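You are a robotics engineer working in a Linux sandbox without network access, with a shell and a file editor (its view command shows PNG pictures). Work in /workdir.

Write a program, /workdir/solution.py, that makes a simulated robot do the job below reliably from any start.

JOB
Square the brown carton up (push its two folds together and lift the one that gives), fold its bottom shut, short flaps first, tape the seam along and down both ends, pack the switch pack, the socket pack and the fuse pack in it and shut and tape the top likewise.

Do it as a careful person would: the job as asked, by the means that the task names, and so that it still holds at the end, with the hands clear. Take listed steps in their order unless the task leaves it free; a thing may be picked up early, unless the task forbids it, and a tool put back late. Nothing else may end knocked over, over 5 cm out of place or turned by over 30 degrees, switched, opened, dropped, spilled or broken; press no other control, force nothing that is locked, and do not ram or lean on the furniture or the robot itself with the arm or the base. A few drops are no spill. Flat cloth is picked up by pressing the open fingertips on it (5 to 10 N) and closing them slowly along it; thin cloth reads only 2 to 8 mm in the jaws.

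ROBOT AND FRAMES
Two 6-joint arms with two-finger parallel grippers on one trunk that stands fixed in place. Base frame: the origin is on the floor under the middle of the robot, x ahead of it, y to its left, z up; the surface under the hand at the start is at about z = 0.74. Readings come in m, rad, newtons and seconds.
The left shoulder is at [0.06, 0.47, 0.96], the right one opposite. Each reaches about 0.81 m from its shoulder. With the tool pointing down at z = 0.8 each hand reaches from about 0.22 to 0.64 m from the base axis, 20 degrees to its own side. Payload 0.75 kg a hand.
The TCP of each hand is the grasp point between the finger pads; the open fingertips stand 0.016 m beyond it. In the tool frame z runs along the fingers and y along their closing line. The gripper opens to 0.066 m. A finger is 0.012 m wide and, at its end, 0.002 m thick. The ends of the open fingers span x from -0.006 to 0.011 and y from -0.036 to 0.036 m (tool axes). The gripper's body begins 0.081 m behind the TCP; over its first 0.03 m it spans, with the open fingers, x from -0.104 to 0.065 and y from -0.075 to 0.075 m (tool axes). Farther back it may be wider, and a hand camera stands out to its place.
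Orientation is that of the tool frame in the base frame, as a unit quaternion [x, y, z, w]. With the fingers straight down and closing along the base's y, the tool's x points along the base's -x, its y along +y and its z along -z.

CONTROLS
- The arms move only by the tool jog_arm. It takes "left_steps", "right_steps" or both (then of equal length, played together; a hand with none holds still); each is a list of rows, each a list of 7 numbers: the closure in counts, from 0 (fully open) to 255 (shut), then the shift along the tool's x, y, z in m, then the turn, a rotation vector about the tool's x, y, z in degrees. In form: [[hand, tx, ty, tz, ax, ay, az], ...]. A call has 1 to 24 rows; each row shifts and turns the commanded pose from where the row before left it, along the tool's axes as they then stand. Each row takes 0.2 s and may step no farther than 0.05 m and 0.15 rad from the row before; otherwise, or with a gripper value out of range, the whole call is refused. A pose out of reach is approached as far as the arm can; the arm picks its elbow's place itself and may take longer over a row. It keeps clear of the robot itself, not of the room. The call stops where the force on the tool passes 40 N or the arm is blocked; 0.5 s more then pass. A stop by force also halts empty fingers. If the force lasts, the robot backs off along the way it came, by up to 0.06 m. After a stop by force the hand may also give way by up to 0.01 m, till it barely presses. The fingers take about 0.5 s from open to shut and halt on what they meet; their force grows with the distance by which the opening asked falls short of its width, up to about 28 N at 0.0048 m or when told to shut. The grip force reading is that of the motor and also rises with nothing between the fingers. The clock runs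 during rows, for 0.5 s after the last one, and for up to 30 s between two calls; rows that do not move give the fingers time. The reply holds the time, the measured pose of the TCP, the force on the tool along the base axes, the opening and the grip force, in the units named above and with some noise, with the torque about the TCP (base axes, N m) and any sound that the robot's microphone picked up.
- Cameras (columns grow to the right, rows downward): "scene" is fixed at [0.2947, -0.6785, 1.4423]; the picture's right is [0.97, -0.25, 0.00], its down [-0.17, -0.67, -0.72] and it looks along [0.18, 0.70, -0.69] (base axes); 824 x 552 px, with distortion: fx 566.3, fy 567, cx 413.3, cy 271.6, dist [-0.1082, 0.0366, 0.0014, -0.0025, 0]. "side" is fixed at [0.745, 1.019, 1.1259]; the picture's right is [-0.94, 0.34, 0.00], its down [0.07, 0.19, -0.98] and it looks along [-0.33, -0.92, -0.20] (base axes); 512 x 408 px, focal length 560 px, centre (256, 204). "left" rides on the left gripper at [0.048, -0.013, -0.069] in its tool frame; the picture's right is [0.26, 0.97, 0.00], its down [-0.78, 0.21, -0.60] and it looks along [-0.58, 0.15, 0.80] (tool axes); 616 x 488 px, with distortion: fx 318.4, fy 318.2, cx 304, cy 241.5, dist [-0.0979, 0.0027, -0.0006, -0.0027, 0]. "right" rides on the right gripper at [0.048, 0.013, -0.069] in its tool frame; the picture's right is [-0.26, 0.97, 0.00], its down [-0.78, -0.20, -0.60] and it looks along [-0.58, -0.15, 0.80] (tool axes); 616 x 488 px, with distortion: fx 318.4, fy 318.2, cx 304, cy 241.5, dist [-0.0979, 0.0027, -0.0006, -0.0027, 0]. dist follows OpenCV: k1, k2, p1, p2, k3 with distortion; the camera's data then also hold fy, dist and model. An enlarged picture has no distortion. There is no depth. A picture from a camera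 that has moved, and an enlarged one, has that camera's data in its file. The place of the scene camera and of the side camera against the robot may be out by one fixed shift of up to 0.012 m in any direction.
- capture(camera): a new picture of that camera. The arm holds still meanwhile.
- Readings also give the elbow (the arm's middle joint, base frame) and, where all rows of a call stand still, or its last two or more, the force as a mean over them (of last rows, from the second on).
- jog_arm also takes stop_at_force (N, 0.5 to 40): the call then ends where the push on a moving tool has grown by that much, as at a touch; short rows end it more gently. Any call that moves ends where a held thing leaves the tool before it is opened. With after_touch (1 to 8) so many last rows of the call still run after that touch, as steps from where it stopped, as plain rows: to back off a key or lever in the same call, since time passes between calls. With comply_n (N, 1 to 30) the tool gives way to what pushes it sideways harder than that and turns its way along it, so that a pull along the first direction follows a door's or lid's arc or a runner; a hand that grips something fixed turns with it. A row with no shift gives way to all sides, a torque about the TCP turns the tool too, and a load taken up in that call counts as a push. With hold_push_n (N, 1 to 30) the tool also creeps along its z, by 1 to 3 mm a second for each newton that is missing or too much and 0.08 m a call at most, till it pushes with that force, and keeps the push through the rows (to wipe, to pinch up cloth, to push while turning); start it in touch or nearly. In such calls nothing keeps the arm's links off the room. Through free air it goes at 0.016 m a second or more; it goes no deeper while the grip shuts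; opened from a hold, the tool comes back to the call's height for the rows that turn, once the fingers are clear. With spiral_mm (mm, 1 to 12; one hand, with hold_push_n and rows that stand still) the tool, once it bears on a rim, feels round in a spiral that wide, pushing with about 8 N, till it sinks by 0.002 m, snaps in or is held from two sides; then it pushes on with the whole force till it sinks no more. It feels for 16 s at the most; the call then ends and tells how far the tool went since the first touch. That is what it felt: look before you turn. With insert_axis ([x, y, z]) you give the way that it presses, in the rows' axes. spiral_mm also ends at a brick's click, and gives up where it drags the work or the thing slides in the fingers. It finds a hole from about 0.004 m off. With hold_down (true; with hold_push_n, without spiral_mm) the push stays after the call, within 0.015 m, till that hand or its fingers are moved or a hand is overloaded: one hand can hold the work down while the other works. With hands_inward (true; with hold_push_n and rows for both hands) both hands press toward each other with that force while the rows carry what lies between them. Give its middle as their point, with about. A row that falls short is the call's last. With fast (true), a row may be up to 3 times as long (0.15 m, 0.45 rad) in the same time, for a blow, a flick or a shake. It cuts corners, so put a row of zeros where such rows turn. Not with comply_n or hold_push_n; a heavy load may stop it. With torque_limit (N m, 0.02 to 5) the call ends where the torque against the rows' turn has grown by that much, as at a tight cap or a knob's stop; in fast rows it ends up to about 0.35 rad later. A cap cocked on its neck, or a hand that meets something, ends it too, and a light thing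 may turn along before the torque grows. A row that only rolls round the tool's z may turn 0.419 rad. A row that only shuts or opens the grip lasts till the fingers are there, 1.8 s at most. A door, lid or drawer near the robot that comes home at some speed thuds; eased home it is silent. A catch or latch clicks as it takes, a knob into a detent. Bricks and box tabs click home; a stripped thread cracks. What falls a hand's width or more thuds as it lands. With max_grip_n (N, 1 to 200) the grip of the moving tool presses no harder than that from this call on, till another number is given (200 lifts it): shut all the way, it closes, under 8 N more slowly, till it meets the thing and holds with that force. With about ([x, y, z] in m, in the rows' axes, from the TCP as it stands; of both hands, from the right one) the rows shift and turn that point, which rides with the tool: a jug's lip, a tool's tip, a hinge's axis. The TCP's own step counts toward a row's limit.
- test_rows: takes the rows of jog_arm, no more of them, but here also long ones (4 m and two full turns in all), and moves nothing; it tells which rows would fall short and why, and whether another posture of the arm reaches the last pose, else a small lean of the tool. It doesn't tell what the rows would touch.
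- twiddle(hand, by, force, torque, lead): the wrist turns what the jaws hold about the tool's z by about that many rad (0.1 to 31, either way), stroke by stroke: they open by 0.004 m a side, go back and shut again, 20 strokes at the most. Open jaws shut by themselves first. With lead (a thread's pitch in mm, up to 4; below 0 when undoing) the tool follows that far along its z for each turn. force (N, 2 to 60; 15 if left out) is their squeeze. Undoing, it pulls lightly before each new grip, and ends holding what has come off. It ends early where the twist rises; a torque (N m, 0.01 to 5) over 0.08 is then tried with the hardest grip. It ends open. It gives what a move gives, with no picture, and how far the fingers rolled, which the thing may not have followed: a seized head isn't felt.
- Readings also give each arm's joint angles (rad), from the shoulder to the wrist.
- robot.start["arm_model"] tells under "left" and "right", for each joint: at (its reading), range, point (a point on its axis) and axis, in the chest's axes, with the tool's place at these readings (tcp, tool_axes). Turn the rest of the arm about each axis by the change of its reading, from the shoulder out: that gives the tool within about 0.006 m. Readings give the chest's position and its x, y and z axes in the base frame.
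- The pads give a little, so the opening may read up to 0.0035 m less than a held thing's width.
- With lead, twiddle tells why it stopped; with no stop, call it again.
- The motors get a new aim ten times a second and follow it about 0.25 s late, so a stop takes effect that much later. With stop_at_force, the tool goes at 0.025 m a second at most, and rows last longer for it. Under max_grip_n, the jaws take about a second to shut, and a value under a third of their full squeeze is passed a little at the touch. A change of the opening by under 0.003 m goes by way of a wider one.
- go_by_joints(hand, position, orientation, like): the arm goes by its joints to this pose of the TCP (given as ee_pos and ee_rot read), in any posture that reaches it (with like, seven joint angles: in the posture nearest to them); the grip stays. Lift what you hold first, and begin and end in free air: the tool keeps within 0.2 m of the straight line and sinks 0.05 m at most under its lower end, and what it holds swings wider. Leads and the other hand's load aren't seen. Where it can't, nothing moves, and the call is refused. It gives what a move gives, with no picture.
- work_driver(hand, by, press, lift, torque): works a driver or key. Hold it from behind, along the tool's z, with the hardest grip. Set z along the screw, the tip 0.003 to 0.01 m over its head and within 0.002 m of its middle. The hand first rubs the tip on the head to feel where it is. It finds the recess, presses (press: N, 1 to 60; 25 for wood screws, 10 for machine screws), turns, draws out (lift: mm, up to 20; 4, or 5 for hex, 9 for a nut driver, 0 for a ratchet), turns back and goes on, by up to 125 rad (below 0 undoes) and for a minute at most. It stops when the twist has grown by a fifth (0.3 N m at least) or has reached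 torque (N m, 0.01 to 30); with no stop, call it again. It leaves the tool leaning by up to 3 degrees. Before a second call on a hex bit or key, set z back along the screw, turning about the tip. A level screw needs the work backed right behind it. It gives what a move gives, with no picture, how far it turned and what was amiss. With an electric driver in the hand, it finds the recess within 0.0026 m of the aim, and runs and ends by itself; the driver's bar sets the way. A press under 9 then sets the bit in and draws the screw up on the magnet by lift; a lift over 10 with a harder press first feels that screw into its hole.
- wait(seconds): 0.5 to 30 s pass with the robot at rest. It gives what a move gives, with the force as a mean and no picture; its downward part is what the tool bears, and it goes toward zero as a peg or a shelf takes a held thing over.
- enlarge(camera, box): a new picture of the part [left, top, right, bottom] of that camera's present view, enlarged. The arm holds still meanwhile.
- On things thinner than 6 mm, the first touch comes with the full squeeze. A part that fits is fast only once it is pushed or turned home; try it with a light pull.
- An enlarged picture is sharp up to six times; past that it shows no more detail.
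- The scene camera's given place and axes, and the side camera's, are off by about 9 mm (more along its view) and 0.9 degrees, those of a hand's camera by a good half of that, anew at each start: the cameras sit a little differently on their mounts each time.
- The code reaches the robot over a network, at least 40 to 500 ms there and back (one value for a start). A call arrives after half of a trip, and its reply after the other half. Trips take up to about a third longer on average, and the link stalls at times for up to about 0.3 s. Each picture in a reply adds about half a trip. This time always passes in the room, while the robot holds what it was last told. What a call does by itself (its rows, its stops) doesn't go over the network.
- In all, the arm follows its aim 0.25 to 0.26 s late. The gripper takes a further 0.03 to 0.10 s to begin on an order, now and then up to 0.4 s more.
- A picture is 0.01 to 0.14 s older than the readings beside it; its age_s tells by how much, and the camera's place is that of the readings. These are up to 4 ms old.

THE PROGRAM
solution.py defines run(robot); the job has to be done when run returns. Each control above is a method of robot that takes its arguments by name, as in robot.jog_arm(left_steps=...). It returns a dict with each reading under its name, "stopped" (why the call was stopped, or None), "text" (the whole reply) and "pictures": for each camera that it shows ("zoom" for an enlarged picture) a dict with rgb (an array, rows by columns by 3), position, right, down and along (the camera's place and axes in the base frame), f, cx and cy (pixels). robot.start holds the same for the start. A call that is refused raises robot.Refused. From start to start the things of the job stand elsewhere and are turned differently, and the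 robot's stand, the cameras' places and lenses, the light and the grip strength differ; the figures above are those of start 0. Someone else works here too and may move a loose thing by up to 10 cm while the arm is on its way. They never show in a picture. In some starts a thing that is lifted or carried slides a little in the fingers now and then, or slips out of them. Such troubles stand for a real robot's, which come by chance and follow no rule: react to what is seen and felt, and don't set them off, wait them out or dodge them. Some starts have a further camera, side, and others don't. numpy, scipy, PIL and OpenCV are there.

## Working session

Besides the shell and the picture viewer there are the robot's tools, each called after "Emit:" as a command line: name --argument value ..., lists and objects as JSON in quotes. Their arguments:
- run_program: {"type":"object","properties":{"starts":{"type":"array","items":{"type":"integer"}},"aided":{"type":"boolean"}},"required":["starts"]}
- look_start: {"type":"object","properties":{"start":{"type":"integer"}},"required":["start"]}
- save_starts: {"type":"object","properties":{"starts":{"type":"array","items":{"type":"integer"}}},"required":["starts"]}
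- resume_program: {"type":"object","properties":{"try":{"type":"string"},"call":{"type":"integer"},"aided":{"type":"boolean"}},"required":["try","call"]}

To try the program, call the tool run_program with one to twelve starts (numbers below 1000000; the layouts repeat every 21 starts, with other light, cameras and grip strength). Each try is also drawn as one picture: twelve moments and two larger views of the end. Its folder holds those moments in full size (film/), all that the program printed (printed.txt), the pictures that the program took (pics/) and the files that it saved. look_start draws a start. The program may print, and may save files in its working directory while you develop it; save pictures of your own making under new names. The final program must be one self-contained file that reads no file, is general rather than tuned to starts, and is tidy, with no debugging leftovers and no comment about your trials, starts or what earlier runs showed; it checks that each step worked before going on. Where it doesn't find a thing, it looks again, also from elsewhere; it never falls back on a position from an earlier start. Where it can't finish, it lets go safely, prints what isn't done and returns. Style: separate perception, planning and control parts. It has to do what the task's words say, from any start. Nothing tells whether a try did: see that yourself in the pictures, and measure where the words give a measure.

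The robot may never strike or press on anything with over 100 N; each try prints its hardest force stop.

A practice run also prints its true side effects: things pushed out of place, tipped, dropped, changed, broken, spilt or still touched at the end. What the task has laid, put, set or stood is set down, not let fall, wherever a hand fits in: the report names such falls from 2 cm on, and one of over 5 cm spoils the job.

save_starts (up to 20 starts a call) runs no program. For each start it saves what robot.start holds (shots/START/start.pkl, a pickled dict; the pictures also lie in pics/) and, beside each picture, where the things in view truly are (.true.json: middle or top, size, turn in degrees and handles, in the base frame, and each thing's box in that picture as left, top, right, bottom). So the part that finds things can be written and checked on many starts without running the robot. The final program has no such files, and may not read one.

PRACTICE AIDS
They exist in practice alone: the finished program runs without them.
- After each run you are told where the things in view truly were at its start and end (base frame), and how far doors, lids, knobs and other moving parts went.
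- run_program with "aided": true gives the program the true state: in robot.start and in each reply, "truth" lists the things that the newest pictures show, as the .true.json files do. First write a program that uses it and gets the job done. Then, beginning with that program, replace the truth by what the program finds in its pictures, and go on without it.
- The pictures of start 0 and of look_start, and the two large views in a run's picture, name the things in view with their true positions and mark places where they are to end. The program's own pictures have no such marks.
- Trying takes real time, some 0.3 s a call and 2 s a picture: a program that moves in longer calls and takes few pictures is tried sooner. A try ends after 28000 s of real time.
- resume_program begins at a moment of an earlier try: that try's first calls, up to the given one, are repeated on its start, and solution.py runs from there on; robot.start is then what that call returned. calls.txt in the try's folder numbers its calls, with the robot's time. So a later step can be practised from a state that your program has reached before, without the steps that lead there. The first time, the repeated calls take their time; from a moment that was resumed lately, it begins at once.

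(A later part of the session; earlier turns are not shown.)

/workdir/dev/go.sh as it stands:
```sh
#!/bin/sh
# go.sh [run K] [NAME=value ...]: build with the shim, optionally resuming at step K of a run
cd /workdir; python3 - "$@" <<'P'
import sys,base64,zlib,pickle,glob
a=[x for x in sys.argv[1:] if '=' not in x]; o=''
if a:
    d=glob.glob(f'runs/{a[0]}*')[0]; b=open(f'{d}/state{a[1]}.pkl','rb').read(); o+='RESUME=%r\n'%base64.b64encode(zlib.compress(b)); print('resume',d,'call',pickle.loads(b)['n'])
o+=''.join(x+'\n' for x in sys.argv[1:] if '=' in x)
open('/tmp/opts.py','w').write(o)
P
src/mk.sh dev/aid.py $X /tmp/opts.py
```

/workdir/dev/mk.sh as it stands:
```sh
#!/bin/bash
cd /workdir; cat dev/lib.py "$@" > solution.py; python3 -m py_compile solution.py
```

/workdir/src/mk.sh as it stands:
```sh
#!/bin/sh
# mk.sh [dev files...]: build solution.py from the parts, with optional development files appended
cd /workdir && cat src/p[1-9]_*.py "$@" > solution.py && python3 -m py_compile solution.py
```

```bash
cd /workdir && cat src/p3_control.py src/p4_planning.py
```

```text
# ======================================================================================
# Control
# ======================================================================================

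FRICTION_LAG = vec(0.0045, 0.011, 0.009, 0.003, 0.003, 0.005)    # rad that each joint trails its aim
SOFTNESS = np.array([[0, 0.0026, 0.003, 0.014, 0.014, 0],        # rad that it gives for each N m of gravity
                     [0.0115, 0.0055, 0.004, 0.02, 0.011, 0.02]])    # and of a push
ROWS_PER_CALL = 24


class Control:
    """Plays joint paths as jog rows, with friction, gravity and the wanted push fed forward."""

    def __init__(self, robot):
        self.robot = robot
        self.arms = {hand: Arm(hand) for hand in HANDS}
        self.reading = robot.start
        self.sounds = []
        self.aim, self.command, self.trend, self.push = {}, {}, {}, {}
        self.opening = {hand: OPEN for hand in HANDS}
        self.adrift = set(HANDS)                 # hands whose commanded pose is not known exactly
        for hand in HANDS:
            self.take_over(hand)

    def note(self, reply):
        if "left_ee_pos" in reply:
            self.reading = reply
        for line in reply.get("text", "").splitlines():
            if "heard:" in line:
                self.sounds += [sound.strip() for sound in line.split("heard:")[1].split(",")]
        return reply

    def measured(self, hand):
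        """Joint angles now; they are worked out from the tool's pose, which is read more finely."""
        read = np.delete(self.reading[hand + "_joint angles"], 2)
        tool = Rotation.from_quat(self.reading[hand + "_ee_rot"]).as_matrix()
        fine = self.arms[hand].read_joints(np.array(self.reading[hand + "_ee_pos"]), tool, read[4] < 0)
        return fine if np.abs(fine - read).max() < 0.015 else read

    def take_over(self, hand):
        """Go on from where the hand is."""
        self.aim[hand] = self.measured(hand)
        self.command[hand] = self.arms[hand].read_pose(self.aim[hand])
        self.trend[hand], self.push[hand] = np.zeros(6), np.zeros(3)

    def pose(self, hand):
        return self.arms[hand].pose(self.measured(hand))

    def aimed(self, hand):
        return self.arms[hand].pose(self.aim[hand])

    def shortfall(self, hand):
        """From the fingertips to where they are told to be."""
        return self.aimed(hand)[0] - self.pose(hand)[0]

    def force(self, hand):
        return np.array(self.reading[hand + "_contact_force"])

    def width(self, hand):
        return self.reading[hand + "_grip_width"]

    def feed_forward(self, hand, q, trend, push):
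        arm = self.arms[hand]
        ahead = q + FRICTION_LAG * trend - (SOFTNESS * arm.torques(q, push)).sum(0)
        return arm.read_pose(np.clip(ahead, JOINT_RANGE[:, 0] + 0.002, JOINT_RANGE[:, 1] - 0.002))

    def rows(self, hand, path, pushes):
        """Jog rows for a joint path, each with the state that it leaves. A new push sets in over the first rows."""
        closure = round(255 * (1 - self.opening[hand] / OPEN))
        last, trend, (point, tool) = self.aim[hand], self.trend[hand], self.command[hand]
        out = []
        for k, q in enumerate(path):
            trend = np.clip(trend + (q - last) / 0.0007, -1, 1)
            last, force = q, pushes[k] + (self.push[hand] - pushes[0]) * max(0, 1 - (k + 1) / min(len(path), 4))
            goal, goal_tool = self.feed_forward(hand, q, trend, force)
            shift, twist = tool.T @ (goal - point), to_rotvec(tool.T @ goal_tool)
            shift *= min(1, 0.049 / max(np.linalg.norm(shift), 1e-9))
            twist *= min(1, 0.149 / max(np.linalg.norm(twist), 1e-9))
            point, tool = point + tool @ shift, tool @ from_rotvec(twist)
            out.append(([closure, *shift.tolist(), *np.degrees(twist).tolist()], (q, trend, force, (point, tool))))
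        return out

    def play(self, paths, hold=0, push=None, squeeze=0, **options):
        """Play the hands' joint paths together. Returns why the move was stopped, or None.

        The fingertips push with the forces in `push`, and toward each other with `squeeze`.
        """
        count = max(len(path) for path in paths.values()) + hold
        paths = {hand: np.array([*path, *[path[-1]] * (count - len(path))]) for hand, path in paths.items()}
        pushes = {hand: np.zeros((count, 3)) + (push or {}).get(hand, 0) for hand in paths}
        if squeeze:
            tips = {hand: self.arms[hand].pose(path)[0] for hand, path in paths.items()}
            pushes = {hand: own + squeeze * unit(tips[other(hand)] - tips[hand]) for hand, own in pushes.items()}
        rows = {hand: self.rows(hand, path, pushes[hand]) for hand, path in paths.items()}
        for first in range(0, count, ROWS_PER_CALL):
            parts = {hand: own[first:first + ROWS_PER_CALL] for hand, own in rows.items()}
            steps = {hand + "_steps": [row for row, _ in part] for hand, part in parts.items()}
            reply = self.note(self.robot.jog_arm(**steps, **options))
            if reply["stopped"]:
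                for hand in HANDS:
                    self.take_over(hand)
                self.adrift = set(HANDS)
                return reply["stopped"]
            for hand, part in parts.items():
                self.aim[hand], self.trend[hand], self.push[hand], self.command[hand] = part[-1][1]
        return None

    def settle(self, hand, tolerance=0.004):
        """In free air: put the hand on its aim by its joints if it has come to rest off it."""
        q = self.aim[hand]
        askew = np.linalg.norm(to_rotvec(self.pose(hand)[1].T @ self.aimed(hand)[1]))
        if hand not in self.adrift and np.linalg.norm(self.shortfall(hand)) < tolerance and askew < 0.025:
            return
        trend = np.clip((q - self.measured(hand)) / 0.003, -1, 1)
        point, tool = self.feed_forward(hand, q, trend, np.zeros(3))
        try:
            self.note(self.robot.go_by_joints(hand=hand, position=point.tolist(), like=np.insert(q, 2, 0).tolist(),
                                              orientation=Rotation.from_matrix(tool).as_quat().tolist()))
        except self.robot.Refused:
            self.take_over(hand)
            return
        self.command[hand], self.trend[hand] = (point, tool), trend
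        self.adrift.discard(hand)

    def grip(self, hand, opening, **options):
        self.opening[hand] = opening
        return self.play({hand: [self.aim[hand]]}, **options)

    def wait(self, seconds):
        self.note(self.robot.wait(seconds=seconds))

    def capture(self, hand):
        return self.note(self.robot.capture(camera=hand))["pictures"][hand]


# ======================================================================================
# Planning: paths
# ======================================================================================

@dataclass
class Plan:
    """One way to do a move with one hand: its stages are lists of fingertip poses."""
    stages: list
    cost: float = 0.0
    label: object = None
    path: np.ndarray = None
    room: float = -1.0
    score: float = -99.0


class Planner:
    """Finds joint paths that keep the arms within their range and clear of the scene."""

    def __init__(self, control, scene):
        self.control, self.scene, self.arms = control, scene, control.arms
        self.random = np.random.default_rng(0)

    def clearance(self, hand, q, boxes, opening=None, touch=(), partner=None):
        """Least distance of each posture from the table, the boxes and the other arm.

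        Fingers and load may touch what `touch` names; `partner` is the other arm's posture.
        """
        arm = self.arms[hand]
        centres, radii = arm.spheres(np.nan_to_num(q), self.control.opening[hand] if opening is None else opening)
        may_touch = np.arange(len(radii)) < FINGERS
        first = FINGERS + len(BODY_SPHERES)
        may_touch[first:first + len(arm.held)] = True
        gaps = centres[..., 2] - TABLE - radii + ("table" in touch) * may_touch
        for box in boxes:
            gaps = np.minimum(gaps, box.distance(centres) - radii + box.name.startswith(tuple(touch)) * may_touch)
        from_base = np.linalg.norm(centres - (arm.shoulder - 0.05 * Z), axis=-1) - 0.085 - radii
        gaps[..., :-4] = np.minimum(gaps, from_base)[..., :-4]
        if partner is not None:
            others, other_radii = self.arms[other(hand)].spheres(partner, self.control.opening[other(hand)])
            apart = np.linalg.norm(centres[..., :, None, :] - others[..., None, :, :], axis=-1) - other_radii
            gaps = np.minimum(gaps, apart.min(-1) - radii)
        return gaps.min(-1)

    def rank(self, hand, plans, boxes, opening=None, touch=(), flips=(False, True), room=0.015):
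        """The plans that the arm can follow, best first, each with its joint path."""
        arm, out = self.arms[hand], []
        for plan in plans:
            points, tools = interpolate([pose for stage in plan.stages for pose in stage])
            for flipped in flips:
                path = arm.joints(points, tools, flipped)
                margin = min(joint_margin(path).min(), 0.6 - np.abs(np.diff(path, axis=0)).max(initial=0))
                if not margin > 0.015:
                    continue
                gap = self.clearance(hand, path, boxes, opening, touch).min()
                travel = np.abs(path[0] - self.control.aim[hand]).sum()
                score = min(margin / 0.2, 1) + 2 * min(gap / room, 1) - plan.cost - 0.02 * travel
                out.append(replace(plan, path=path, room=gap, score=score))
        return sorted(out, key=lambda plan: -plan.score)

    def pair(self, ranked, least=-0.004):
        """The best plans for both hands, of equally many stages, that keep the hands apart."""
        options = sorted(itertools.product(ranked["left"][:8], ranked["right"][:8]),
                         key=lambda both: -both[0].score - both[1].score)
        best = None
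        for left, right in options:
            if min(left.room, right.room) < least:
                continue
            joints = {}
            for hand, plan in zip(HANDS, (left, right)):
                poses = [pose for stage in plan.stages for pose in stage]
                joints[hand] = self.arms[hand].joints(*map(np.array, zip(*poses)), plan.path[0, 4] < 0)
            apart = self.clearance("left", joints["left"], [], touch=("table",), partner=joints["right"]).min()
            score = left.score + right.score + 2 * min(apart / 0.015, 1)
            if apart > least and (best is None or score > best[0]):
                best = score, {"left": left, "right": right}
        if best is None:
            raise Failure("the hands cannot both reach their places")
        return best[1]

    def along(self, ways, step):
        """Joint paths that take each hand straight through its poses, all in step."""
        ways = {hand: [self.control.aimed(hand), *poses] for hand, poses in ways.items()}
        paths = {hand: [] for hand in ways}
        for k in range(len(next(iter(ways.values()))) - 1):
            count = max(len(interpolate(way[k:k + 2], step, 0.11)[0]) - 1 for way in ways.values())
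            share = np.arange(1, count + 1)[:, None] / count
            for hand, way in ways.items():
                (p0, r0), (p1, r1) = way[k:k + 2]
                paths[hand] += list(self.arms[hand].joints(
                    p0 + (p1 - p0) * share, r0 @ from_rotvec(to_rotvec(r0.T @ r1) * share),
                    self.control.aim[hand][4] < 0))
        for hand, path in paths.items():
            last = self.control.aim[hand]
            for k, q in enumerate(path):             # hold still at a pose that cannot be taken
                usable = np.abs(q - last).max() < 1.0 and np.all(np.abs(q - np.clip(q, *JOINT_RANGE.T)) < 0.1)
                path[k] = last = np.clip(q, *JOINT_RANGE.T) if usable else last
        return paths

    def joint_line(self, hand, postures):
        """Rows along straight joint moves. The wrist bends through straight with all else still."""
        corners = [postures[0]]
        for a, b in zip(postures, postures[1:]):
            if a[4] * b[4] < 0:
                middle = a + (b - a) * a[4] / (a[4] - b[4])
                corners += [np.r_[middle[:4], math.copysign(0.26, end[4]), middle[5]] for end in (a, b)]
            corners.append(b)
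        path = []
        for a, b in zip(corners, corners[1:]):
            points, tools = self.arms[hand].pose(a + (b - a) * np.linspace(0, 1, 9)[:, None])
            twists = np.arccos(np.clip(((tools[1:] * tools[:-1]).sum((1, 2)) - 1) / 2, -1, 1))
            count = math.ceil(max(8 * np.linalg.norm(np.diff(points, axis=0), axis=1).max() / 0.038,
                                  8 * twists.max() / 0.12, np.abs(b - a).max() / 0.15, 1))
            path += list(a + (b - a) * np.arange(1, count + 1)[:, None] / count)

    def transit(self, hand, goal, allowed=None):
        """A path through free air to the posture, or None. `allowed` may rule out postures."""
        arm, start = self.arms[hand], self.control.aim[hand]
        boxes, partner = self.scene.boxes(), self.control.aim[other(hand)]
        ends = self.clearance(hand, np.array([start, goal]), boxes, partner=partner)

        def lifted(q, height):
            point, tool = arm.pose(q)
            point = point + height * Z
            return arm.joints(point, arm.within_reach(point, tool), q[4] < 0)

        def routes():
            yield []
            for up, down in ((0, 0.06), (0.06, 0), (0.06, 0.06), (0.13, 0.06), (0.06, 0.13), (0.14, 0.14)):
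                yield [lifted(q, height) for q, height in ((start, up), (goal, down)) if height]
            for attempt in range(240):
                spread = (0.1 + attempt / 400) * vec(1, 0.7, 0.7, 1.5, 1.2, 1.5)
                vias = [start + (goal - start) * share + spread * self.random.normal(vec(0, -1, 0, 0, 0, 0))
                        for share in ((0.5,), (0.2, 0.8))[attempt % 2]]
                if attempt % 3 == 0:
                    vias = [lifted(start, 0.08), *vias, lifted(goal, 0.08)]
                yield vias

        best = None
        for vias in routes():
            if any(not joint_margin(q) > 0.05 for q in vias):
                continue
            path = self.joint_line(hand, [start, *vias, goal])
            if allowed is not None and not allowed(path):
                continue
            points = arm.pose(path)[0]
            needed = np.minimum.reduce([np.full(len(path), 0.03)] + [
                gap - 0.004 + 0.15 * np.linalg.norm(points - arm.pose(q)[0], axis=1)
                for gap, q in zip(ends, (start, goal))])
            spare = (self.clearance(hand, path, boxes, partner=partner) - needed).min()
            if spare >= 0:
                return path
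            if spare > -0.012 and (best is None or spare > best[0]):
                best = spare, path
        return None if best is None else best[1]

    def viewpoints(self, hand, target, distance, slope, used):
        """Postures from which a hand's camera sees the target over the fingers, best first.

        The view should look down by about `slope` and differ from those from the places `used`.
        """
        arm, partner = self.arms[hand], self.control.aim[other(hand)]
        bearing, down, roll, flipped = (own.ravel() for own in np.meshgrid(
            np.arange(0, 360, 15), np.arange(25, 86, 10), np.arange(0, 360, 30), (False, True)))
        sight = axis_turns(2, np.radians(bearing)) @ axis_turns(1, np.radians(90 + down))
        tools = sight @ axis_turns(2, np.radians(roll)) @ turn(X, -15) @ arm.camera[1].T
        eyes = target - distance * sight[..., 2]
        q = arm.joints(eyes + tools @ (TIP - arm.camera[0]), tools, flipped)
        able = joint_margin(q) > 0.1
        q, eyes, down = q[able], eyes[able], down[able]
        gap = self.clearance(hand, q, self.scene.boxes(), OPEN, partner=partner)
        score = (np.minimum(joint_margin(q) / 0.3, 1) + 2 * np.minimum(gap / 0.05, 1) - np.abs(down - slope) / 25
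                 - 0.2 * np.abs(q - self.control.aim[hand]).sum(1))
        for place in used:
            score -= 3 * np.clip((unit(eyes - target) @ unit(place - target) - 0.6) / 0.4, 0, 1)
        centres, radii = self.arms[other(hand)].spheres(partner)
        for share in (0.35, 0.6, 0.85):
            apart = np.linalg.norm((target + share * (eyes - target))[:, None] - centres, axis=-1) - radii
            score -= np.clip(1 - apart.min(1) / 0.08, 0, 2)
        return [q[k] for k in np.argsort(-score) if gap[k] > 0.025]


class Mover:
    """Carries out planned moves."""

    def __init__(self, control, planner):
        self.control, self.planner, self.arms = control, planner, control.arms

    def follow(self, ways, step=0.02, hold=0, **options):
        """Move the hands straight through their poses. Returns why they stopped, or None."""
        return self.control.play(self.planner.along(ways, step), hold, **options)

    def insist(self, ways, limit=0.025):
        """Follow the poses one by one, leading each hand by what the load holds it back.

        Returns whether the hands got through.
        """
        lead = {hand: np.zeros(3) for hand in ways}
        for poses in zip(*ways.values()):
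            goals = dict(zip(ways, poses))
            if self.follow({hand: [(point + lead[hand], tool)] for hand, (point, tool) in goals.items()}, 0.01):
                return False
            for hand, (point, _) in goals.items():
                if np.linalg.norm(point - self.control.pose(hand)[0]) > 0.045:
                    return False
                behind = self.control.shortfall(hand)
                lead[hand] = 0.8 * behind * min(1, limit / max(np.linalg.norm(behind), 1e-6))
        return True

    def shift(self, hand, by, step=0.02, **options):
        point, tool = self.control.aimed(hand)
        return self.follow({hand: [(point + by, tool)]}, step, **options)

    def try_reach(self, hand, goal, allowed=None, hold=0):
        """Bring a hand to a posture through free air. Returns whether it got there."""
        for _ in range(3):
            path = self.planner.transit(hand, goal, allowed)
            if path is None:
                break
            stopped = self.control.play({hand: path}, hold)
            if stopped and "left the tool" in stopped:
                if len(self.arms[hand].held):
                    raise Slip(f"the {hand} hand lost what it held")
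            elif stopped:
                self.shift(hand, 0.03 * Z)
            elif np.abs(self.control.measured(hand) - goal).max() < 0.15:
                return True
            else:
                self.control.take_over(hand)
                self.control.adrift.add(hand)
        return False

    def reach(self, hand, goal, allowed=None):
        """Put a hand exactly into a posture, parking the other one if it is in the way."""
        if not self.try_reach(hand, goal, allowed):
            if not len(self.arms[other(hand)].held):
                self.park(other(hand))
            if not self.try_reach(hand, goal, allowed):
                raise Failure(f"the {hand} hand finds no free way")
        self.control.settle(hand)

    def reach_both(self, goals):
        """Bring both hands to their postures, first the one whose goal the other does not block."""
        def blocked(hand):
            return self.planner.clearance(hand, goals[hand], [], touch=("table",),
                                          partner=self.control.aim[other(hand)]) < 0.03
        order = sorted(HANDS, key=blocked)
        if blocked(order[0]):
            self.park(order[1])
        for hand in order:
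            self.reach(hand, goals[hand])
        if np.abs(self.control.aim[order[0]] - goals[order[0]]).max() > 0.05:
            self.reach(order[0], goals[order[0]])

    def park(self, hand):
        """Take a hand up to its own side, away from the table."""
        now = self.control.aim[hand]
        goal = vec(0.25, -0.35, 1.75, np.clip(now[3], -0.6, 0.6), math.copysign(0.8, now[4]), now[5])
        path = self.planner.transit(hand, goal)
        if path is not None:
            self.control.play({hand: path})
```

```bash
cd /workdir && cat dev/aid.py; cat dev/mock.py; (time OMP_NUM_THREADS=1 python3 dev/mock.py 19) 2>&1 | tail -30
```

```text
# ---------------------------------------------------------------- development shim
import pickle, sys, time, traceback, base64, zlib
np.set_printoptions(precision=3, suppress=True, linewidth=200)
RESUME = None
LAST = 99
EXPERIMENT = None
TRUST = False
JOINTS = []
LOG = open('log.txt', 'w')
def log(*a, show=False):
    print(*a, file=LOG, flush=True)
    if show: print(*a)
def f3(v, k=1000): return '(' + ' '.join('%.0f' % (k * x) for x in v) + ')'
class Spy:
    def __init__(s, robot):
        s.robot, s.start, s.Refused, s.n, s.truth, s.job = robot, robot.start, robot.Refused, 0, {}, None
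        s.keep(robot.start)
    def keep(s, r):
        t = r.get('truth')
        if t:
            for x in (t['things'] if isinstance(t, dict) else t): s.truth[x['name']] = {**x, 'n': s.n}
    def __getattr__(s, name):
        def call(**k):
            try: r = getattr(s.robot, name)(**k)
            except s.Refused as e:
                log('   refused', name, str(e)[:150]); raise
            s.n += 1; s.keep(r)
            names = [f.name + ':%d' % f.lineno if i == 0 else f.name for i, f in enumerate([f for f in traceback.extract_stack()[::-1] if hasattr(Job, f.name) or hasattr(Eyes, f.name)][:2])]
            o = '%d t%.0f %s %s' % (s.n, r.get('time', 0), name[:4], '<'.join(names))
            if 'left_ee_pos' in r and name != 'capture':
                c = s.job.control; keep = c.reading; c.reading = r
                for h in HANDS:
                    if h + '_steps' in k or k.get('hand') == h or name == 'wait':
                        JOINTS.append((h, c.measured(h), c.command[h], r[h + '_contact_force'], r[h + '_ft_torque'], s.n))
                        o += ' %s%d%s F%s w%.0f' % (h[0].upper(), len(k.get(h + '_steps', [])), f3(c.pose(h)[0]), f3(r[h + '_contact_force'], 1), 1000 * r[h + '_grip_width'])
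                c.reading = keep
                if 'right wall' in ' '.join(s.truth): o += ' | ' + brief(s)
            o += ''.join(' ' + l.strip() for l in r.get('text', '').splitlines() if 'heard:' in l)
            log(o)
            if r.get('stopped'): log('%d %s STOP %s' % (s.n, names, r['stopped'][:110]), show=True)
            return r
        return call
def true_pose(spy):
    T = lambda k: spy.truth['brown carton ' + k]
    fresh = lambda names: max(names, key=lambda k: T(k).get('n', 0))
    wall = fresh(['right wall', 'left wall', 'back wall']); h = unit(-np.array(T(wall)['axis']))
    a = 180 - T(wall)['now'] if wall == 'back wall' else T(wall)['now']
    flap = fresh(['front bottom flap', 'front top flap', 'back bottom flap', 'back top flap'])
    u = np.array(T(flap)['axis']) * (-1 if flap in ('front bottom flap', 'back top flap') else 1); u = unit(u - h * (u @ h)); w = np.cross(u, h)
    k = Carton(0, 0, 0, corner=a); m = k.wall({'right wall': 1, 'left wall': 0, 'back wall': 3}[wall])[0]
    return np.array(T(wall)['centre']) - m[0] * u - m[1] * w, u, h, a
def true_carton(spy):
    c, u, h, a = true_pose(spy); F = lambda m, sides: tuple(spy.truth[f'brown carton {k} {m} flap']['now'] for k in sides.split())
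    yaw = math.degrees(math.atan2(u[1], u[0]))
    if h[2] > .7: return Carton(c[0], c[1], yaw, False, 180 - a, F('top', 'left right back front'), F('bottom', 'left right back front'))
    return Carton(c[0], c[1], yaw, h[2] > -.7, a, F('bottom', 'left right front back'), F('top', 'left right front back'))
def brief(spy):
    try:
        c, u, h, a = true_pose(spy); k = true_carton(spy)
        return '%s y%.0f h%.0f u%.0f c%.0f %s' % (f3(c), k.yaw, math.degrees(math.asin(np.clip(h[2], -1, 1))), math.degrees(math.asin(u[2])), k.corner, f3(k.upper, 1))
    except KeyError: return '?'
def plain(x):
    if isinstance(x, Grip): return ('Grip', x.point, x.axes)
    if isinstance(x, Box): return (type(x).__name__, x.name, x.centre, x.axes, x.half)
    if isinstance(x, (Carton, Pack, Gun, Scene)): return (type(x).__name__, *[plain(v) for v in x.__dict__.values()])
    if isinstance(x, dict): return {k: plain(v) for k, v in x.items()}
    if isinstance(x, list): return [plain(v) for v in x]
    return x
def unplain(x):
    if isinstance(x, tuple) and x and isinstance(x[0], str) and x[0] in ('Grip', 'Box', 'Drum', 'Carton', 'Pack', 'Gun', 'Scene'): return globals()[x[0]](*[unplain(v) for v in x[1:]])
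    if isinstance(x, dict): return {k: unplain(v) for k, v in x.items()}
    if isinstance(x, list): return [unplain(v) for v in x]
    return x
def arm_state(arms): return {h: (a.offsets, a.seat, a.camera, a.held) for h, a in arms.items()}
RealEyes = Eyes
class Eyes(RealEyes):
    shift = np.zeros(3); taken = []; count = 0
    @property
    def spy(s): return s.control.robot
    def moved(s, t):
        p = turn(Z, s.shift[2]) @ vec(t.x - .45, t.y + .1, 0) + vec(.45 + s.shift[0], s.shift[1] - .1, 0)
        return replace(t, x=p[0], y=p[1], yaw=t.yaw + s.shift[2])
    def true(s, like):
        T = s.spy.truth
        if isinstance(like, Carton): return s.moved(true_carton(s.spy))
        if isinstance(like, Gun): t = T['red tape gun']; return s.moved(Gun(*t['handles'][0][:2], t['yaw']))
        t = T[like.name]; return s.moved(Pack(like.name, *t['centre'][:2], t['yaw'], like.size, t['foot_top_z'][0]))
    def take(s, hand):
        v = super().take(hand); s.taken.append(v); return v
    def fit(s, *a):
        r = super().fit(*a); s.quality.append(round(float(r[1]), 2)); return r
    def record(s, kind, args, f, views=()):
        s.taken, s.quality, before, t = list(views), [], plain(s.scene), time.process_time()
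        try: got = f()
        except Failure as e: got = None; err = e
        s.count += 1
        pickle.dump(dict(kind=kind, args=plain(list(args)), scene=before, arms=arm_state(s.control.arms), card=s.card, mounts=s.mounts, truth=s.spy.truth, shift=s.shift, got=plain(got),
            poses={h: s.control.pose(h) for h in HANDS},
            views=[(cv2.imencode('.png', v.rgb)[1], v.hand, v.f, v.middle, v.postures, v.openings) for v in s.taken]), open('see%03d_%s.pkl' % (s.spy.n, kind), 'wb'))
        s.note = '%d see %s n%d q%s %.0fs' % (s.spy.n, kind, len(s.taken), s.quality, time.process_time() - t)
        return got
    def judge(s, got, like):
        if not s.spy.truth:
            log(s.note, got and (f3((got.x, got.y)) + ' %.1f' % got.yaw + (' c%.0f %s' % (got.corner, f3(got.upper, 1)) if isinstance(got, Carton) else '')), show=not got)
            if got is None: raise Failure('not seen')
            return got
        t = s.true(like)
        if got is None:
            log(s.note, 'FAILED', show=True)
            if TRUST: raise Failure('not seen')
            return t
        d = [got.x - t.x, got.y - t.y]; dy = wrap(got.yaw - t.yaw, 180 if isinstance(t, Pack) else 360); o = f3(d) + ' %.1f' % dy
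        bad = np.hypot(*d) > .006 or abs(dy) > 3
        if isinstance(t, Carton):
            e = np.array(got.upper) - t.upper; o += ' c%.0f %s' % (got.corner - t.corner, f3(e, 1)); bad |= abs(got.corner - t.corner) > 5 or np.abs(e).max() > 12
        log(s.note, 'err', o, 'BAD' if bad else '', show=bad)
        return t if bad and not TRUST else got
    def survey(s):
        s.record('survey', (), super().survey)
        S = s.scene
        if s.spy.truth:
            s.spy.capture(camera='scene')
            things = [S.carton, S.gun, *S.packs.values()]
            def err(sh):
                s.shift = sh; return np.array([[k.x - s.true(k).x, k.y - s.true(k).y] for k in things]).ravel()
            s.shift = least_squares(err, np.zeros(3), x_scale=[.01, .01, 1]).x
            log(s.note, 'shift', s.shift, 'err', f3(err(s.shift)), f3([wrap(k.yaw - s.true(k).yaw, 180) for k in things], 1), show=True)
    def find_carton(s, expected, likely=(), hands=HANDS, views=()):
        got = s.record('carton', (expected, list(likely)), lambda: RealEyes.find_carton(s, expected, likely, hands, views), views)
        s.scene.carton = s.judge(got, expected); return s.scene.carton
    def find_lying(s, expected, *a):
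        return s.judge(s.record('lying', (expected, *a), lambda: RealEyes.find_lying(s, expected, *a)), expected)
    def find_held(s, hand, grip, boxes, colour, views):
        got = s.record('held', (hand, grip, boxes, colour), lambda: RealEyes.find_held(s, hand, grip, boxes, colour, views), views)
        o = 'none' if got is None else f3(grip.axes.T @ (got.point - grip.point)) + f3(np.degrees(to_rotvec(grip.axes.T @ got.axes)), 1)
        if s.spy.truth and colour != 'gun':
            for g in (grip, got or grip):
                c = g.carried(*s.control.pose(hand))[0]; t = s.true(Pack(colour, 0, 0, 0, (0, 0, 0))); o += ' err' + f3([c[0] - t.x, c[1] - t.y, c[2] - s.spy.truth[colour]['centre'][2]])
        log(s.note, o, show=got is None); return got
def run(robot):
    global given_mount
    spy = Spy(robot); first = 0; t0 = time.time()
    if RESUME:
        st = pickle.loads(zlib.decompress(base64.b64decode(RESUME))); given_mount = lambda r, h: st['mounts'][h]
        spy.n = st['n'] + 1; spy.start = robot.wait(seconds=0.5); spy.keep(spy.start)
    job = spy.job = Job(spy)
    if RESUME:
        first = st['k']; spy.truth = {**st['truth'], **spy.truth} if spy.truth else {}
        for h in HANDS: a = job.arms[h]; a.offsets, a.seat, a.camera, _ = st['arms'][h]; job.control.take_over(h)
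        job.scene.__dict__.update(unplain(st['scene']).__dict__); job.work = unplain(st['work']); job.control.opening.update(st['opening'])
        job.eyes.card, job.eyes.shift, job.eyes.mounts = st['card'], st['shift'], st['mounts']; job.control.command.update(st['command'])
    try:
        for k, (name, step) in list(enumerate(job.steps()))[first:LAST + 1]:
            pickle.dump(dict(k=k, n=spy.n, truth=spy.truth, arms=arm_state(job.arms), scene=plain(job.scene), work=plain(job.work), opening=job.control.opening, command=job.control.command,
                             card=job.eyes.card, shift=job.eyes.shift, mounts=job.eyes.mounts), open('state%d.pkl' % k, 'wb'))
            log('== %d %s @%d %.0fs %s' % (k, name, spy.n, time.time() - t0, brief(spy) if spy.truth else ''), show=True)
            (EXPERIMENT(job, spy) if EXPERIMENT else step())
    except Exception as e:
        log('TROUBLE', repr(e), [(f.name, f.lineno) for f in traceback.extract_tb(e.__traceback__)][1:], show=True)
    log('end @%d %s' % (spy.n, brief(spy) if spy.truth else ''), show=True)
    pickle.dump(JOINTS, open('joints.pkl', 'wb'))
    if not EXPERIMENT: job.withdraw()
# dry run of the planning on a layout, with a perfect robot and perfect eyes
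exec(open('/workdir/dev/off.py').read())
import json,traceback
class FakeRobot:
    class Refused(Exception): pass
    start={}
def layout(n):
    T={}
    for f in glob.glob(f'/workdir/shots/{n}/pics/*.true.json'):
        for x in json.load(open(f))['things']: T[x['name']]=x
    c=T['brown carton']; cc=np.array(c['centre'])+.075*heading(c['yaw'])
    packs={k:Pack(k,*T[k]['centre'][:2],T[k]['yaw'],s) for k,s in PACK_SIZES.items()}
    rng=np.random.default_rng(n); C=Carton(cc[0],cc[1],c['yaw'])
    if 'red tape gun' in T and 'handles' in T['red tape gun']: g=T['red tape gun']; G=Gun(*g['handles'][0][:2],g['yaw'])
    else:
        while True:
            G=Gun(rng.uniform(.33,.5),rng.uniform(-.52,-.33),rng.uniform(-12,20))
            if gap(laid(outline(C.ground().half),vec(C.x,C.y,C.yaw)),G.boxes())>.02: break
    left=max(p.boxes()[0].corners()[:,1].max() for p in packs.values()); left=max(left+.04,.235)
    far=max(p.boxes()[0].corners()[:,0].max() for p in packs.values())+.03
    return C,G,packs,np.array([[.228,left],[.228,left-.775],[.85,left-.775],[.85,left]]),far
LOG=[]
class MControl(Control):
    def __init__(s,robot):
        s.robot=robot; s.arms={h:Arm(h) for h in HANDS}; s.sounds=[]; s.opening={h:OPEN for h in HANDS}; s.adrift=set(); s.calls=0; s.nrows=0; s.w={}
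        s.aim={'left':vec(.881,.166,1.454,0,1.545,.878),'right':vec(1.052,.244,1.229,0,1.688,1.045)}; s.worst=1
    def measured(s,h): return s.aim[h]
    def take_over(s,h): pass
    def settle(s,h): pass
    def wait(s,t): s.nrows+=5*t
    def width(s,h): return .022 if h=='right' else .053
    def play(s,paths,hold=0,**o):
        n=max(len(p) for p in paths.values())+hold; s.calls+=-(-n//24); s.nrows+=n+3
        for h,p in paths.items():
            p=np.array(p)
            if len(p)>2 and (np.abs(np.diff(p,axis=0)).max(1)==0).sum()>0 and len(paths)==1: print('   !! held still',h,[f.name for f in traceback.extract_stack()[-5:-1]])
            s.aim[h]=p[-1]
        s.sounds+=['rip','snap'] if len(s.arms['right'].held) else []
class MEyes(Eyes):
    def __init__(s,control,mover,scene):
        s.control,s.mover,s.planner,s.scene=control,mover,mover.planner,scene; s.pics=0
        s.mounts=pickle.load(open('/workdir/runs/057_start19/survey.pkl','rb'))[1]
        for h in HANDS: control.arms[h].camera=s.mounts[h]
    def survey(s):
        S=s.scene; S.carton,S.gun,S.packs,S.table,far=layout(N); S.fixtures=[block('leaflet',(max(far,.68),-.3,TABLE),(1,.1,1.05))]
        for h in HANDS: s.control.aim[h]=np.array(SURVEY[h][-1])
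        s.mover.park('left')
    def take(s,h):
        s.pics+=1; a=s.control.arms[h]; v=type('V',(),{})(); v.position=a.pose(s.control.aim[h],at=a.camera[0])[0]; return v
    def spot(s,*a): return (1,0,0,0)
    def fit(s,make,starts,*a): return starts[0],1
if __name__=='__main__':
    Control,Eyes=MControl,MEyes
    def spy(cls,name,show):
        f=getattr(cls,name)
        def g(s,*a,**k):
            r=f(s,*a,**k); t=show(s,r,*a)
            if t: print('   ',t)
            return r
        setattr(cls,name,g)
    V='-v' in sys.argv
    spy(Job,'slide',lambda s,r,h,p:'slide %s %s -> %s op %.3f'%(h,p.stages[1][0][0],p.stages[2][0][0],p.label))
    spy(Planner,'pair',lambda s,r,*a:(V or min(p.room for p in r.values())<0 or min(joint_margin(p.path).min() for p in r.values())<.06) and ' '.join('%s room %.3f margin %.2f cost %.2f'%(h[0],p.room,joint_margin(p.path).min(),p.cost) for h,p in r.items())+' '+sys._getframe(3).f_code.co_name)
    spy(Mover,'try_reach',lambda s,r,h,*a:not r and 'no way '+h+' '+sys._getframe(2).f_code.co_name+' '+sys._getframe(3).f_code.co_name)
    spy(Job,'begin_alone',lambda s,r,h,p,*a:(V or p.room<0 or joint_margin(p.path).min()<.04) and '%s room %.3f margin %.2f %s'%(h[0],p.room,joint_margin(p.path).min(),sys._getframe(2).f_code.co_name))
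    for N in [int(a) for a in sys.argv[1:] if a.isdigit()]:
        job=Job(FakeRobot); t0=time.time(); print('== layout',N)
        try:
            for name,f in job.steps():
                t=time.time(); f()
                if V: print(name,'%.0fs'%(time.time()-t),job.control.calls,job.eyes.pics)
            job.withdraw(); print('ok %.0fs calls %d pics %d robot %.0fs'%(time.time()-t0,job.control.calls,job.eyes.pics,job.control.nrows/5))
        except Failure as e: print('FAILED',name,e,[f.name for f in traceback.extract_tb(e.__traceback__)])
== layout 19
    slide right [ 0.63  -0.096  0.778] -> [0.525 0.069 0.778] op 0.066
    slide right [ 0.365 -0.124  0.752] -> [ 0.357 -0.124  0.752] op 0.066
    l room -0.005 margin 0.48 cost 0.00 r room -0.005 margin 0.30 cost 0.00 swing
    l room -0.003 margin 0.20 cost 0.42 r room 0.054 margin 0.19 cost 0.43 carry
    l room -0.003 margin 0.20 cost 0.42 r room 0.027 margin 0.25 cost 0.49 carry
    l room -0.003 margin 0.14 put_in
ok 12s calls 331 pics 45 robot 825s

real	0m13.087s
user	0m12.063s
sys	0m0.736s
```

```bash
cd /workdir && dev/go.sh 064_start16 4 && sed -n 195,206p runs/064_start16/calls.txt | cut -c1-150; grep -n "^==" runs/064_start16/log.txt; head -3 runs/064_start16/log.txt | cut -c1-200; grep -E "^(199|200|201|202) " runs/064_start16/log.txt | cut -c1-200; ls runs | tail -8
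```

```text
resume runs/064_start16 call 201
195 517.6 s jog_arm
196 523.4 s wait
197 526.4 s jog_arm
198 529.0 s jog_arm
199 531.5 s jog_arm
200 531.8 s capture
201 532.2 s capture
202 537.9 s jog_arm
203 538.2 s capture
204 545.7 s jog_arm
205 551.3 s jog_arm
206 552.9 s jog_arm
1:== 3 fold the bottom shut @162 1s (383 -82 866) y-35 h-90 u0 c83 (-0 1 0 0)
43:== 4 tape the bottom @201 105s (388 -79 866) y-36 h-90 u0 c88 (90 90 52 52)
== 3 fold the bottom shut @162 1s (383 -82 866) y-35 h-90 u0 c83 (-0 1 0 0)
163 t453 jog_ begin:1856<swing L24(116 -76 1098) F(-3 7 -3) w0 | (383 -82 866) y-35 h-90 u0 c83 (-0 1 0 0)
164 t457 jog_ begin:1856<swing L12(272 1 1033) F(-5 8 -4) w0 | (383 -82 866) y-35 h-90 u0 c83 (-0 1 0 0)
199 t532 jog_ look:1721<find_carton L7(282 27 1128) F(1 -1 -4) w66 | (388 -79 866) y-36 h-90 u0 c88 (90 90 52 52)
200 t0 capt take:1636<take
201 t0 capt take:1636<take
201 see carton n2 q[0.91] 2s err (-0 -1) -0.2 c0 (1 2 -1 2) 
202 t538 jog_ look:1721<find_lying R11(315 -416 945) F(-0 0 3) w66 | (388 -79 866) y-36 h-90 u0 c88 (90 90 52 52)
060_start4
061_start19
062_start19
063_start11
063_start16
063_start19
063_start3
064_start16
```

Emit:
resume_program --try "064_start16" --call 201 --aided true

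```text
start 16: the program ran to its end; ended at 1575 s after 415 calls; force stops 4, the hardest at 40 N; side effects: none; picture: runs/065_start16/film.png
truly, at the start (base frame, m): brown carton middle [0.307, -0.133, 0.742], turned -85.0 degrees; switch pack middle [0.241, 0.068, 0.757], turned 128.0 degrees; brown carton inside top [0.262, -0.137, 0.818], turned -85.0 degrees; socket pack middle [0.392, 0.076, 0.759], turned -18.0 degrees; fuse pack middle [0.602, -0.17, 0.757], turned 92.0 degrees; brown carton back top flap middle [0.408, -0.275, 0.751], turned to 0.0 degrees (shut 90.0, open 0.0); brown carton right top flap middle [0.408, -0.31, 0.744], turned to -0.0 degrees (shut 90.0, open 0.0); brown carton left top flap middle [0.388, -0.091, 0.748], turned to 0.0 degrees (shut 90.0, open 0.0); brown carton left wall middle [0.303, -0.098, 0.748], turned to 2.0 degrees (shut 90.0, open 0.0); brown carton back wall middle [0.32, -0.283, 0.751], turned to 178.0 degrees (shut 90.0, open 0.0); brown carton right wall middle [0.323, -0.318, 0.744], turned to 2.0 degrees (shut 90.0, open 0.0); red tape gun middle [0.443, -0.465, 0.769], turned 16.0 degrees; brown carton front top flap middle [0.395, -0.125, 0.742], turned to 0.0 degrees (shut 90.0, open 0.0); brown carton left bottom flap middle [0.219, -0.106, 0.748], turned to 0.0 degrees (shut 90.0, open 0.0); brown carton back bottom flap middle [0.231, -0.291, 0.751], turned to 0.0 degrees (shut 90.0, open 0.0); brown carton right bottom flap middle [0.238, -0.325, 0.744], turned to -0.0 degrees (shut 90.0, open 0.0)
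truly, at the end (base frame, m): brown carton middle [0.344, -0.146, 0.866], turned -38.0 degrees; switch pack middle [0.243, 0.117, 0.757], turned 78.0 degrees; brown carton inside top [0.391, -0.085, 0.911], turned -38.0 degrees; socket pack middle [0.454, 0.122, 0.759], turned -16.0 degrees; fuse pack middle [0.536, 0.02, 0.757], turned 137.0 degrees; brown carton right bottom flap middle [0.453, -0.131, 0.913], turned to 89.9 degrees (shut 90.0, open 0.0); brown carton right wall middle [0.482, -0.155, 0.866], turned to 87.5 degrees (shut 90.0, open 0.0); brown carton front bottom flap middle [0.367, -0.116, 0.917], turned to 90.3 degrees (shut 90.0, open 0.0); red tape gun middle [0.451, -0.459, 0.769], turned 8.0 degrees; brown carton back bottom flap middle [0.42, -0.058, 0.917], turned to 90.2 degrees (shut 90.0, open 0.0)
truly, parts that move: brown carton back top flap turns from 90 (shut) to 0 (open) degrees: 0 at the start, -2.2 to 2.7 on the way, -0.7 at the end; brown carton right top flap turns from 90 (shut) to 0 (open) degrees: -0 at the start, -0 to -0 on the way, 0 at the end; brown carton left top flap turns from 90 (shut) to 0 (open) degrees: 0 at the start, 0 to 0 on the way, -0 at the end; brown carton left wall turns from 90 (shut) to 0 (open) degrees: 2 at the start, 2 to 135 on the way, 87.5 at the end; brown carton back wall turns from 90 (shut) to 0 (open) degrees: 178 at the start, 45 to 178 on the way, 92.5 at the end; brown carton right wall turns from 90 (shut) to 0 (open) degrees: 2 at the start, 2 to 135 on the way, 87.5 at the end; brown carton front top flap turns from 90 (shut) to 0 (open) degrees: 0 at the start, -0.6 to 8.1 on the way, 0.9 at the end; brown carton left bottom flap turns from 90 (shut) to 0 (open) degrees: 0 at the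 start, 0 to 149.7 on the way, 90.1 at the end
== 4 tape the bottom @202 0s (388 -79 866) y-36 h-90 u0 c88 (90 90 52 52)
221 see held n2 q[0.43] 0s none
221 see carton n2 q[0.79] 0s err (0 -0) -0.4 c-2 (-1 29 1 1) BAD
257 ['let_go_of_carton:2233', 'lay_tape'] STOP stopped in row 14 (left hand): the force on the tool passed its limit at 40 N (the readings are from after the
265 see carton n2 q[0.6] 0s err (1 2) -0.1 c-1 (129 3 37 33) BAD
312 see carton n2 q[0.71] 1s err (1 0) 0.7 c-2 (-8 -4 3 24) BAD
329 see carton n2 q[0.66] 0s err (2 0) -0.2 c0 (87 -1 35 40) BAD
363 ['let_go_of_carton:2233', 'lay_tape'] STOP stopped in row 14 (left hand): the force on the tool passed its limit at 40 N (the readings are from after the
371 see carton n2 q[0.75] 0s err (2 0) -0.5 c0 (76 4 34 -3) BAD
418 see carton n2 q[0.81] 1s err (-0 -0) -0.3 c-0 (-7 7 16 23) BAD
435 see carton n2 q[0.66] 0s err (1 1) -0.4 c0 (85 -2 34 -3) BAD
469 ['let_go_of_carton:2233', 'lay_tape'] STOP stopped in row 14 (left hand): the force on the tool passed its limit at 40 N (the readings are from after the
477 see carton n2 q[0.58] 0s err (2 1) 0.0 c-0 (88 -1 35 39) BAD
524 see carton n2 q[0.79] 1s err (-0 2) 0.0 c-1 (4 23 -5 -13) BAD
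542 see carton n2 q[0.61] 0s err (-0 2) -0.7 c3 (106 -3 34 -25) BAD
566 see carton n2 q[0.66] 0s err (3 -0) -0.3 c0 (95 3 34 -26) BAD
612 see carton n2 q[0.8] 1s err (-1 0) -0.1 c0 (-17 6 16 28) BAD
TROUBLE Failure('the tape does not run over the whole seam') [('tape', 2189)]
end @614 (394 -87 866) y-38 h-90 u0 c88 (90 90 90 90)
```

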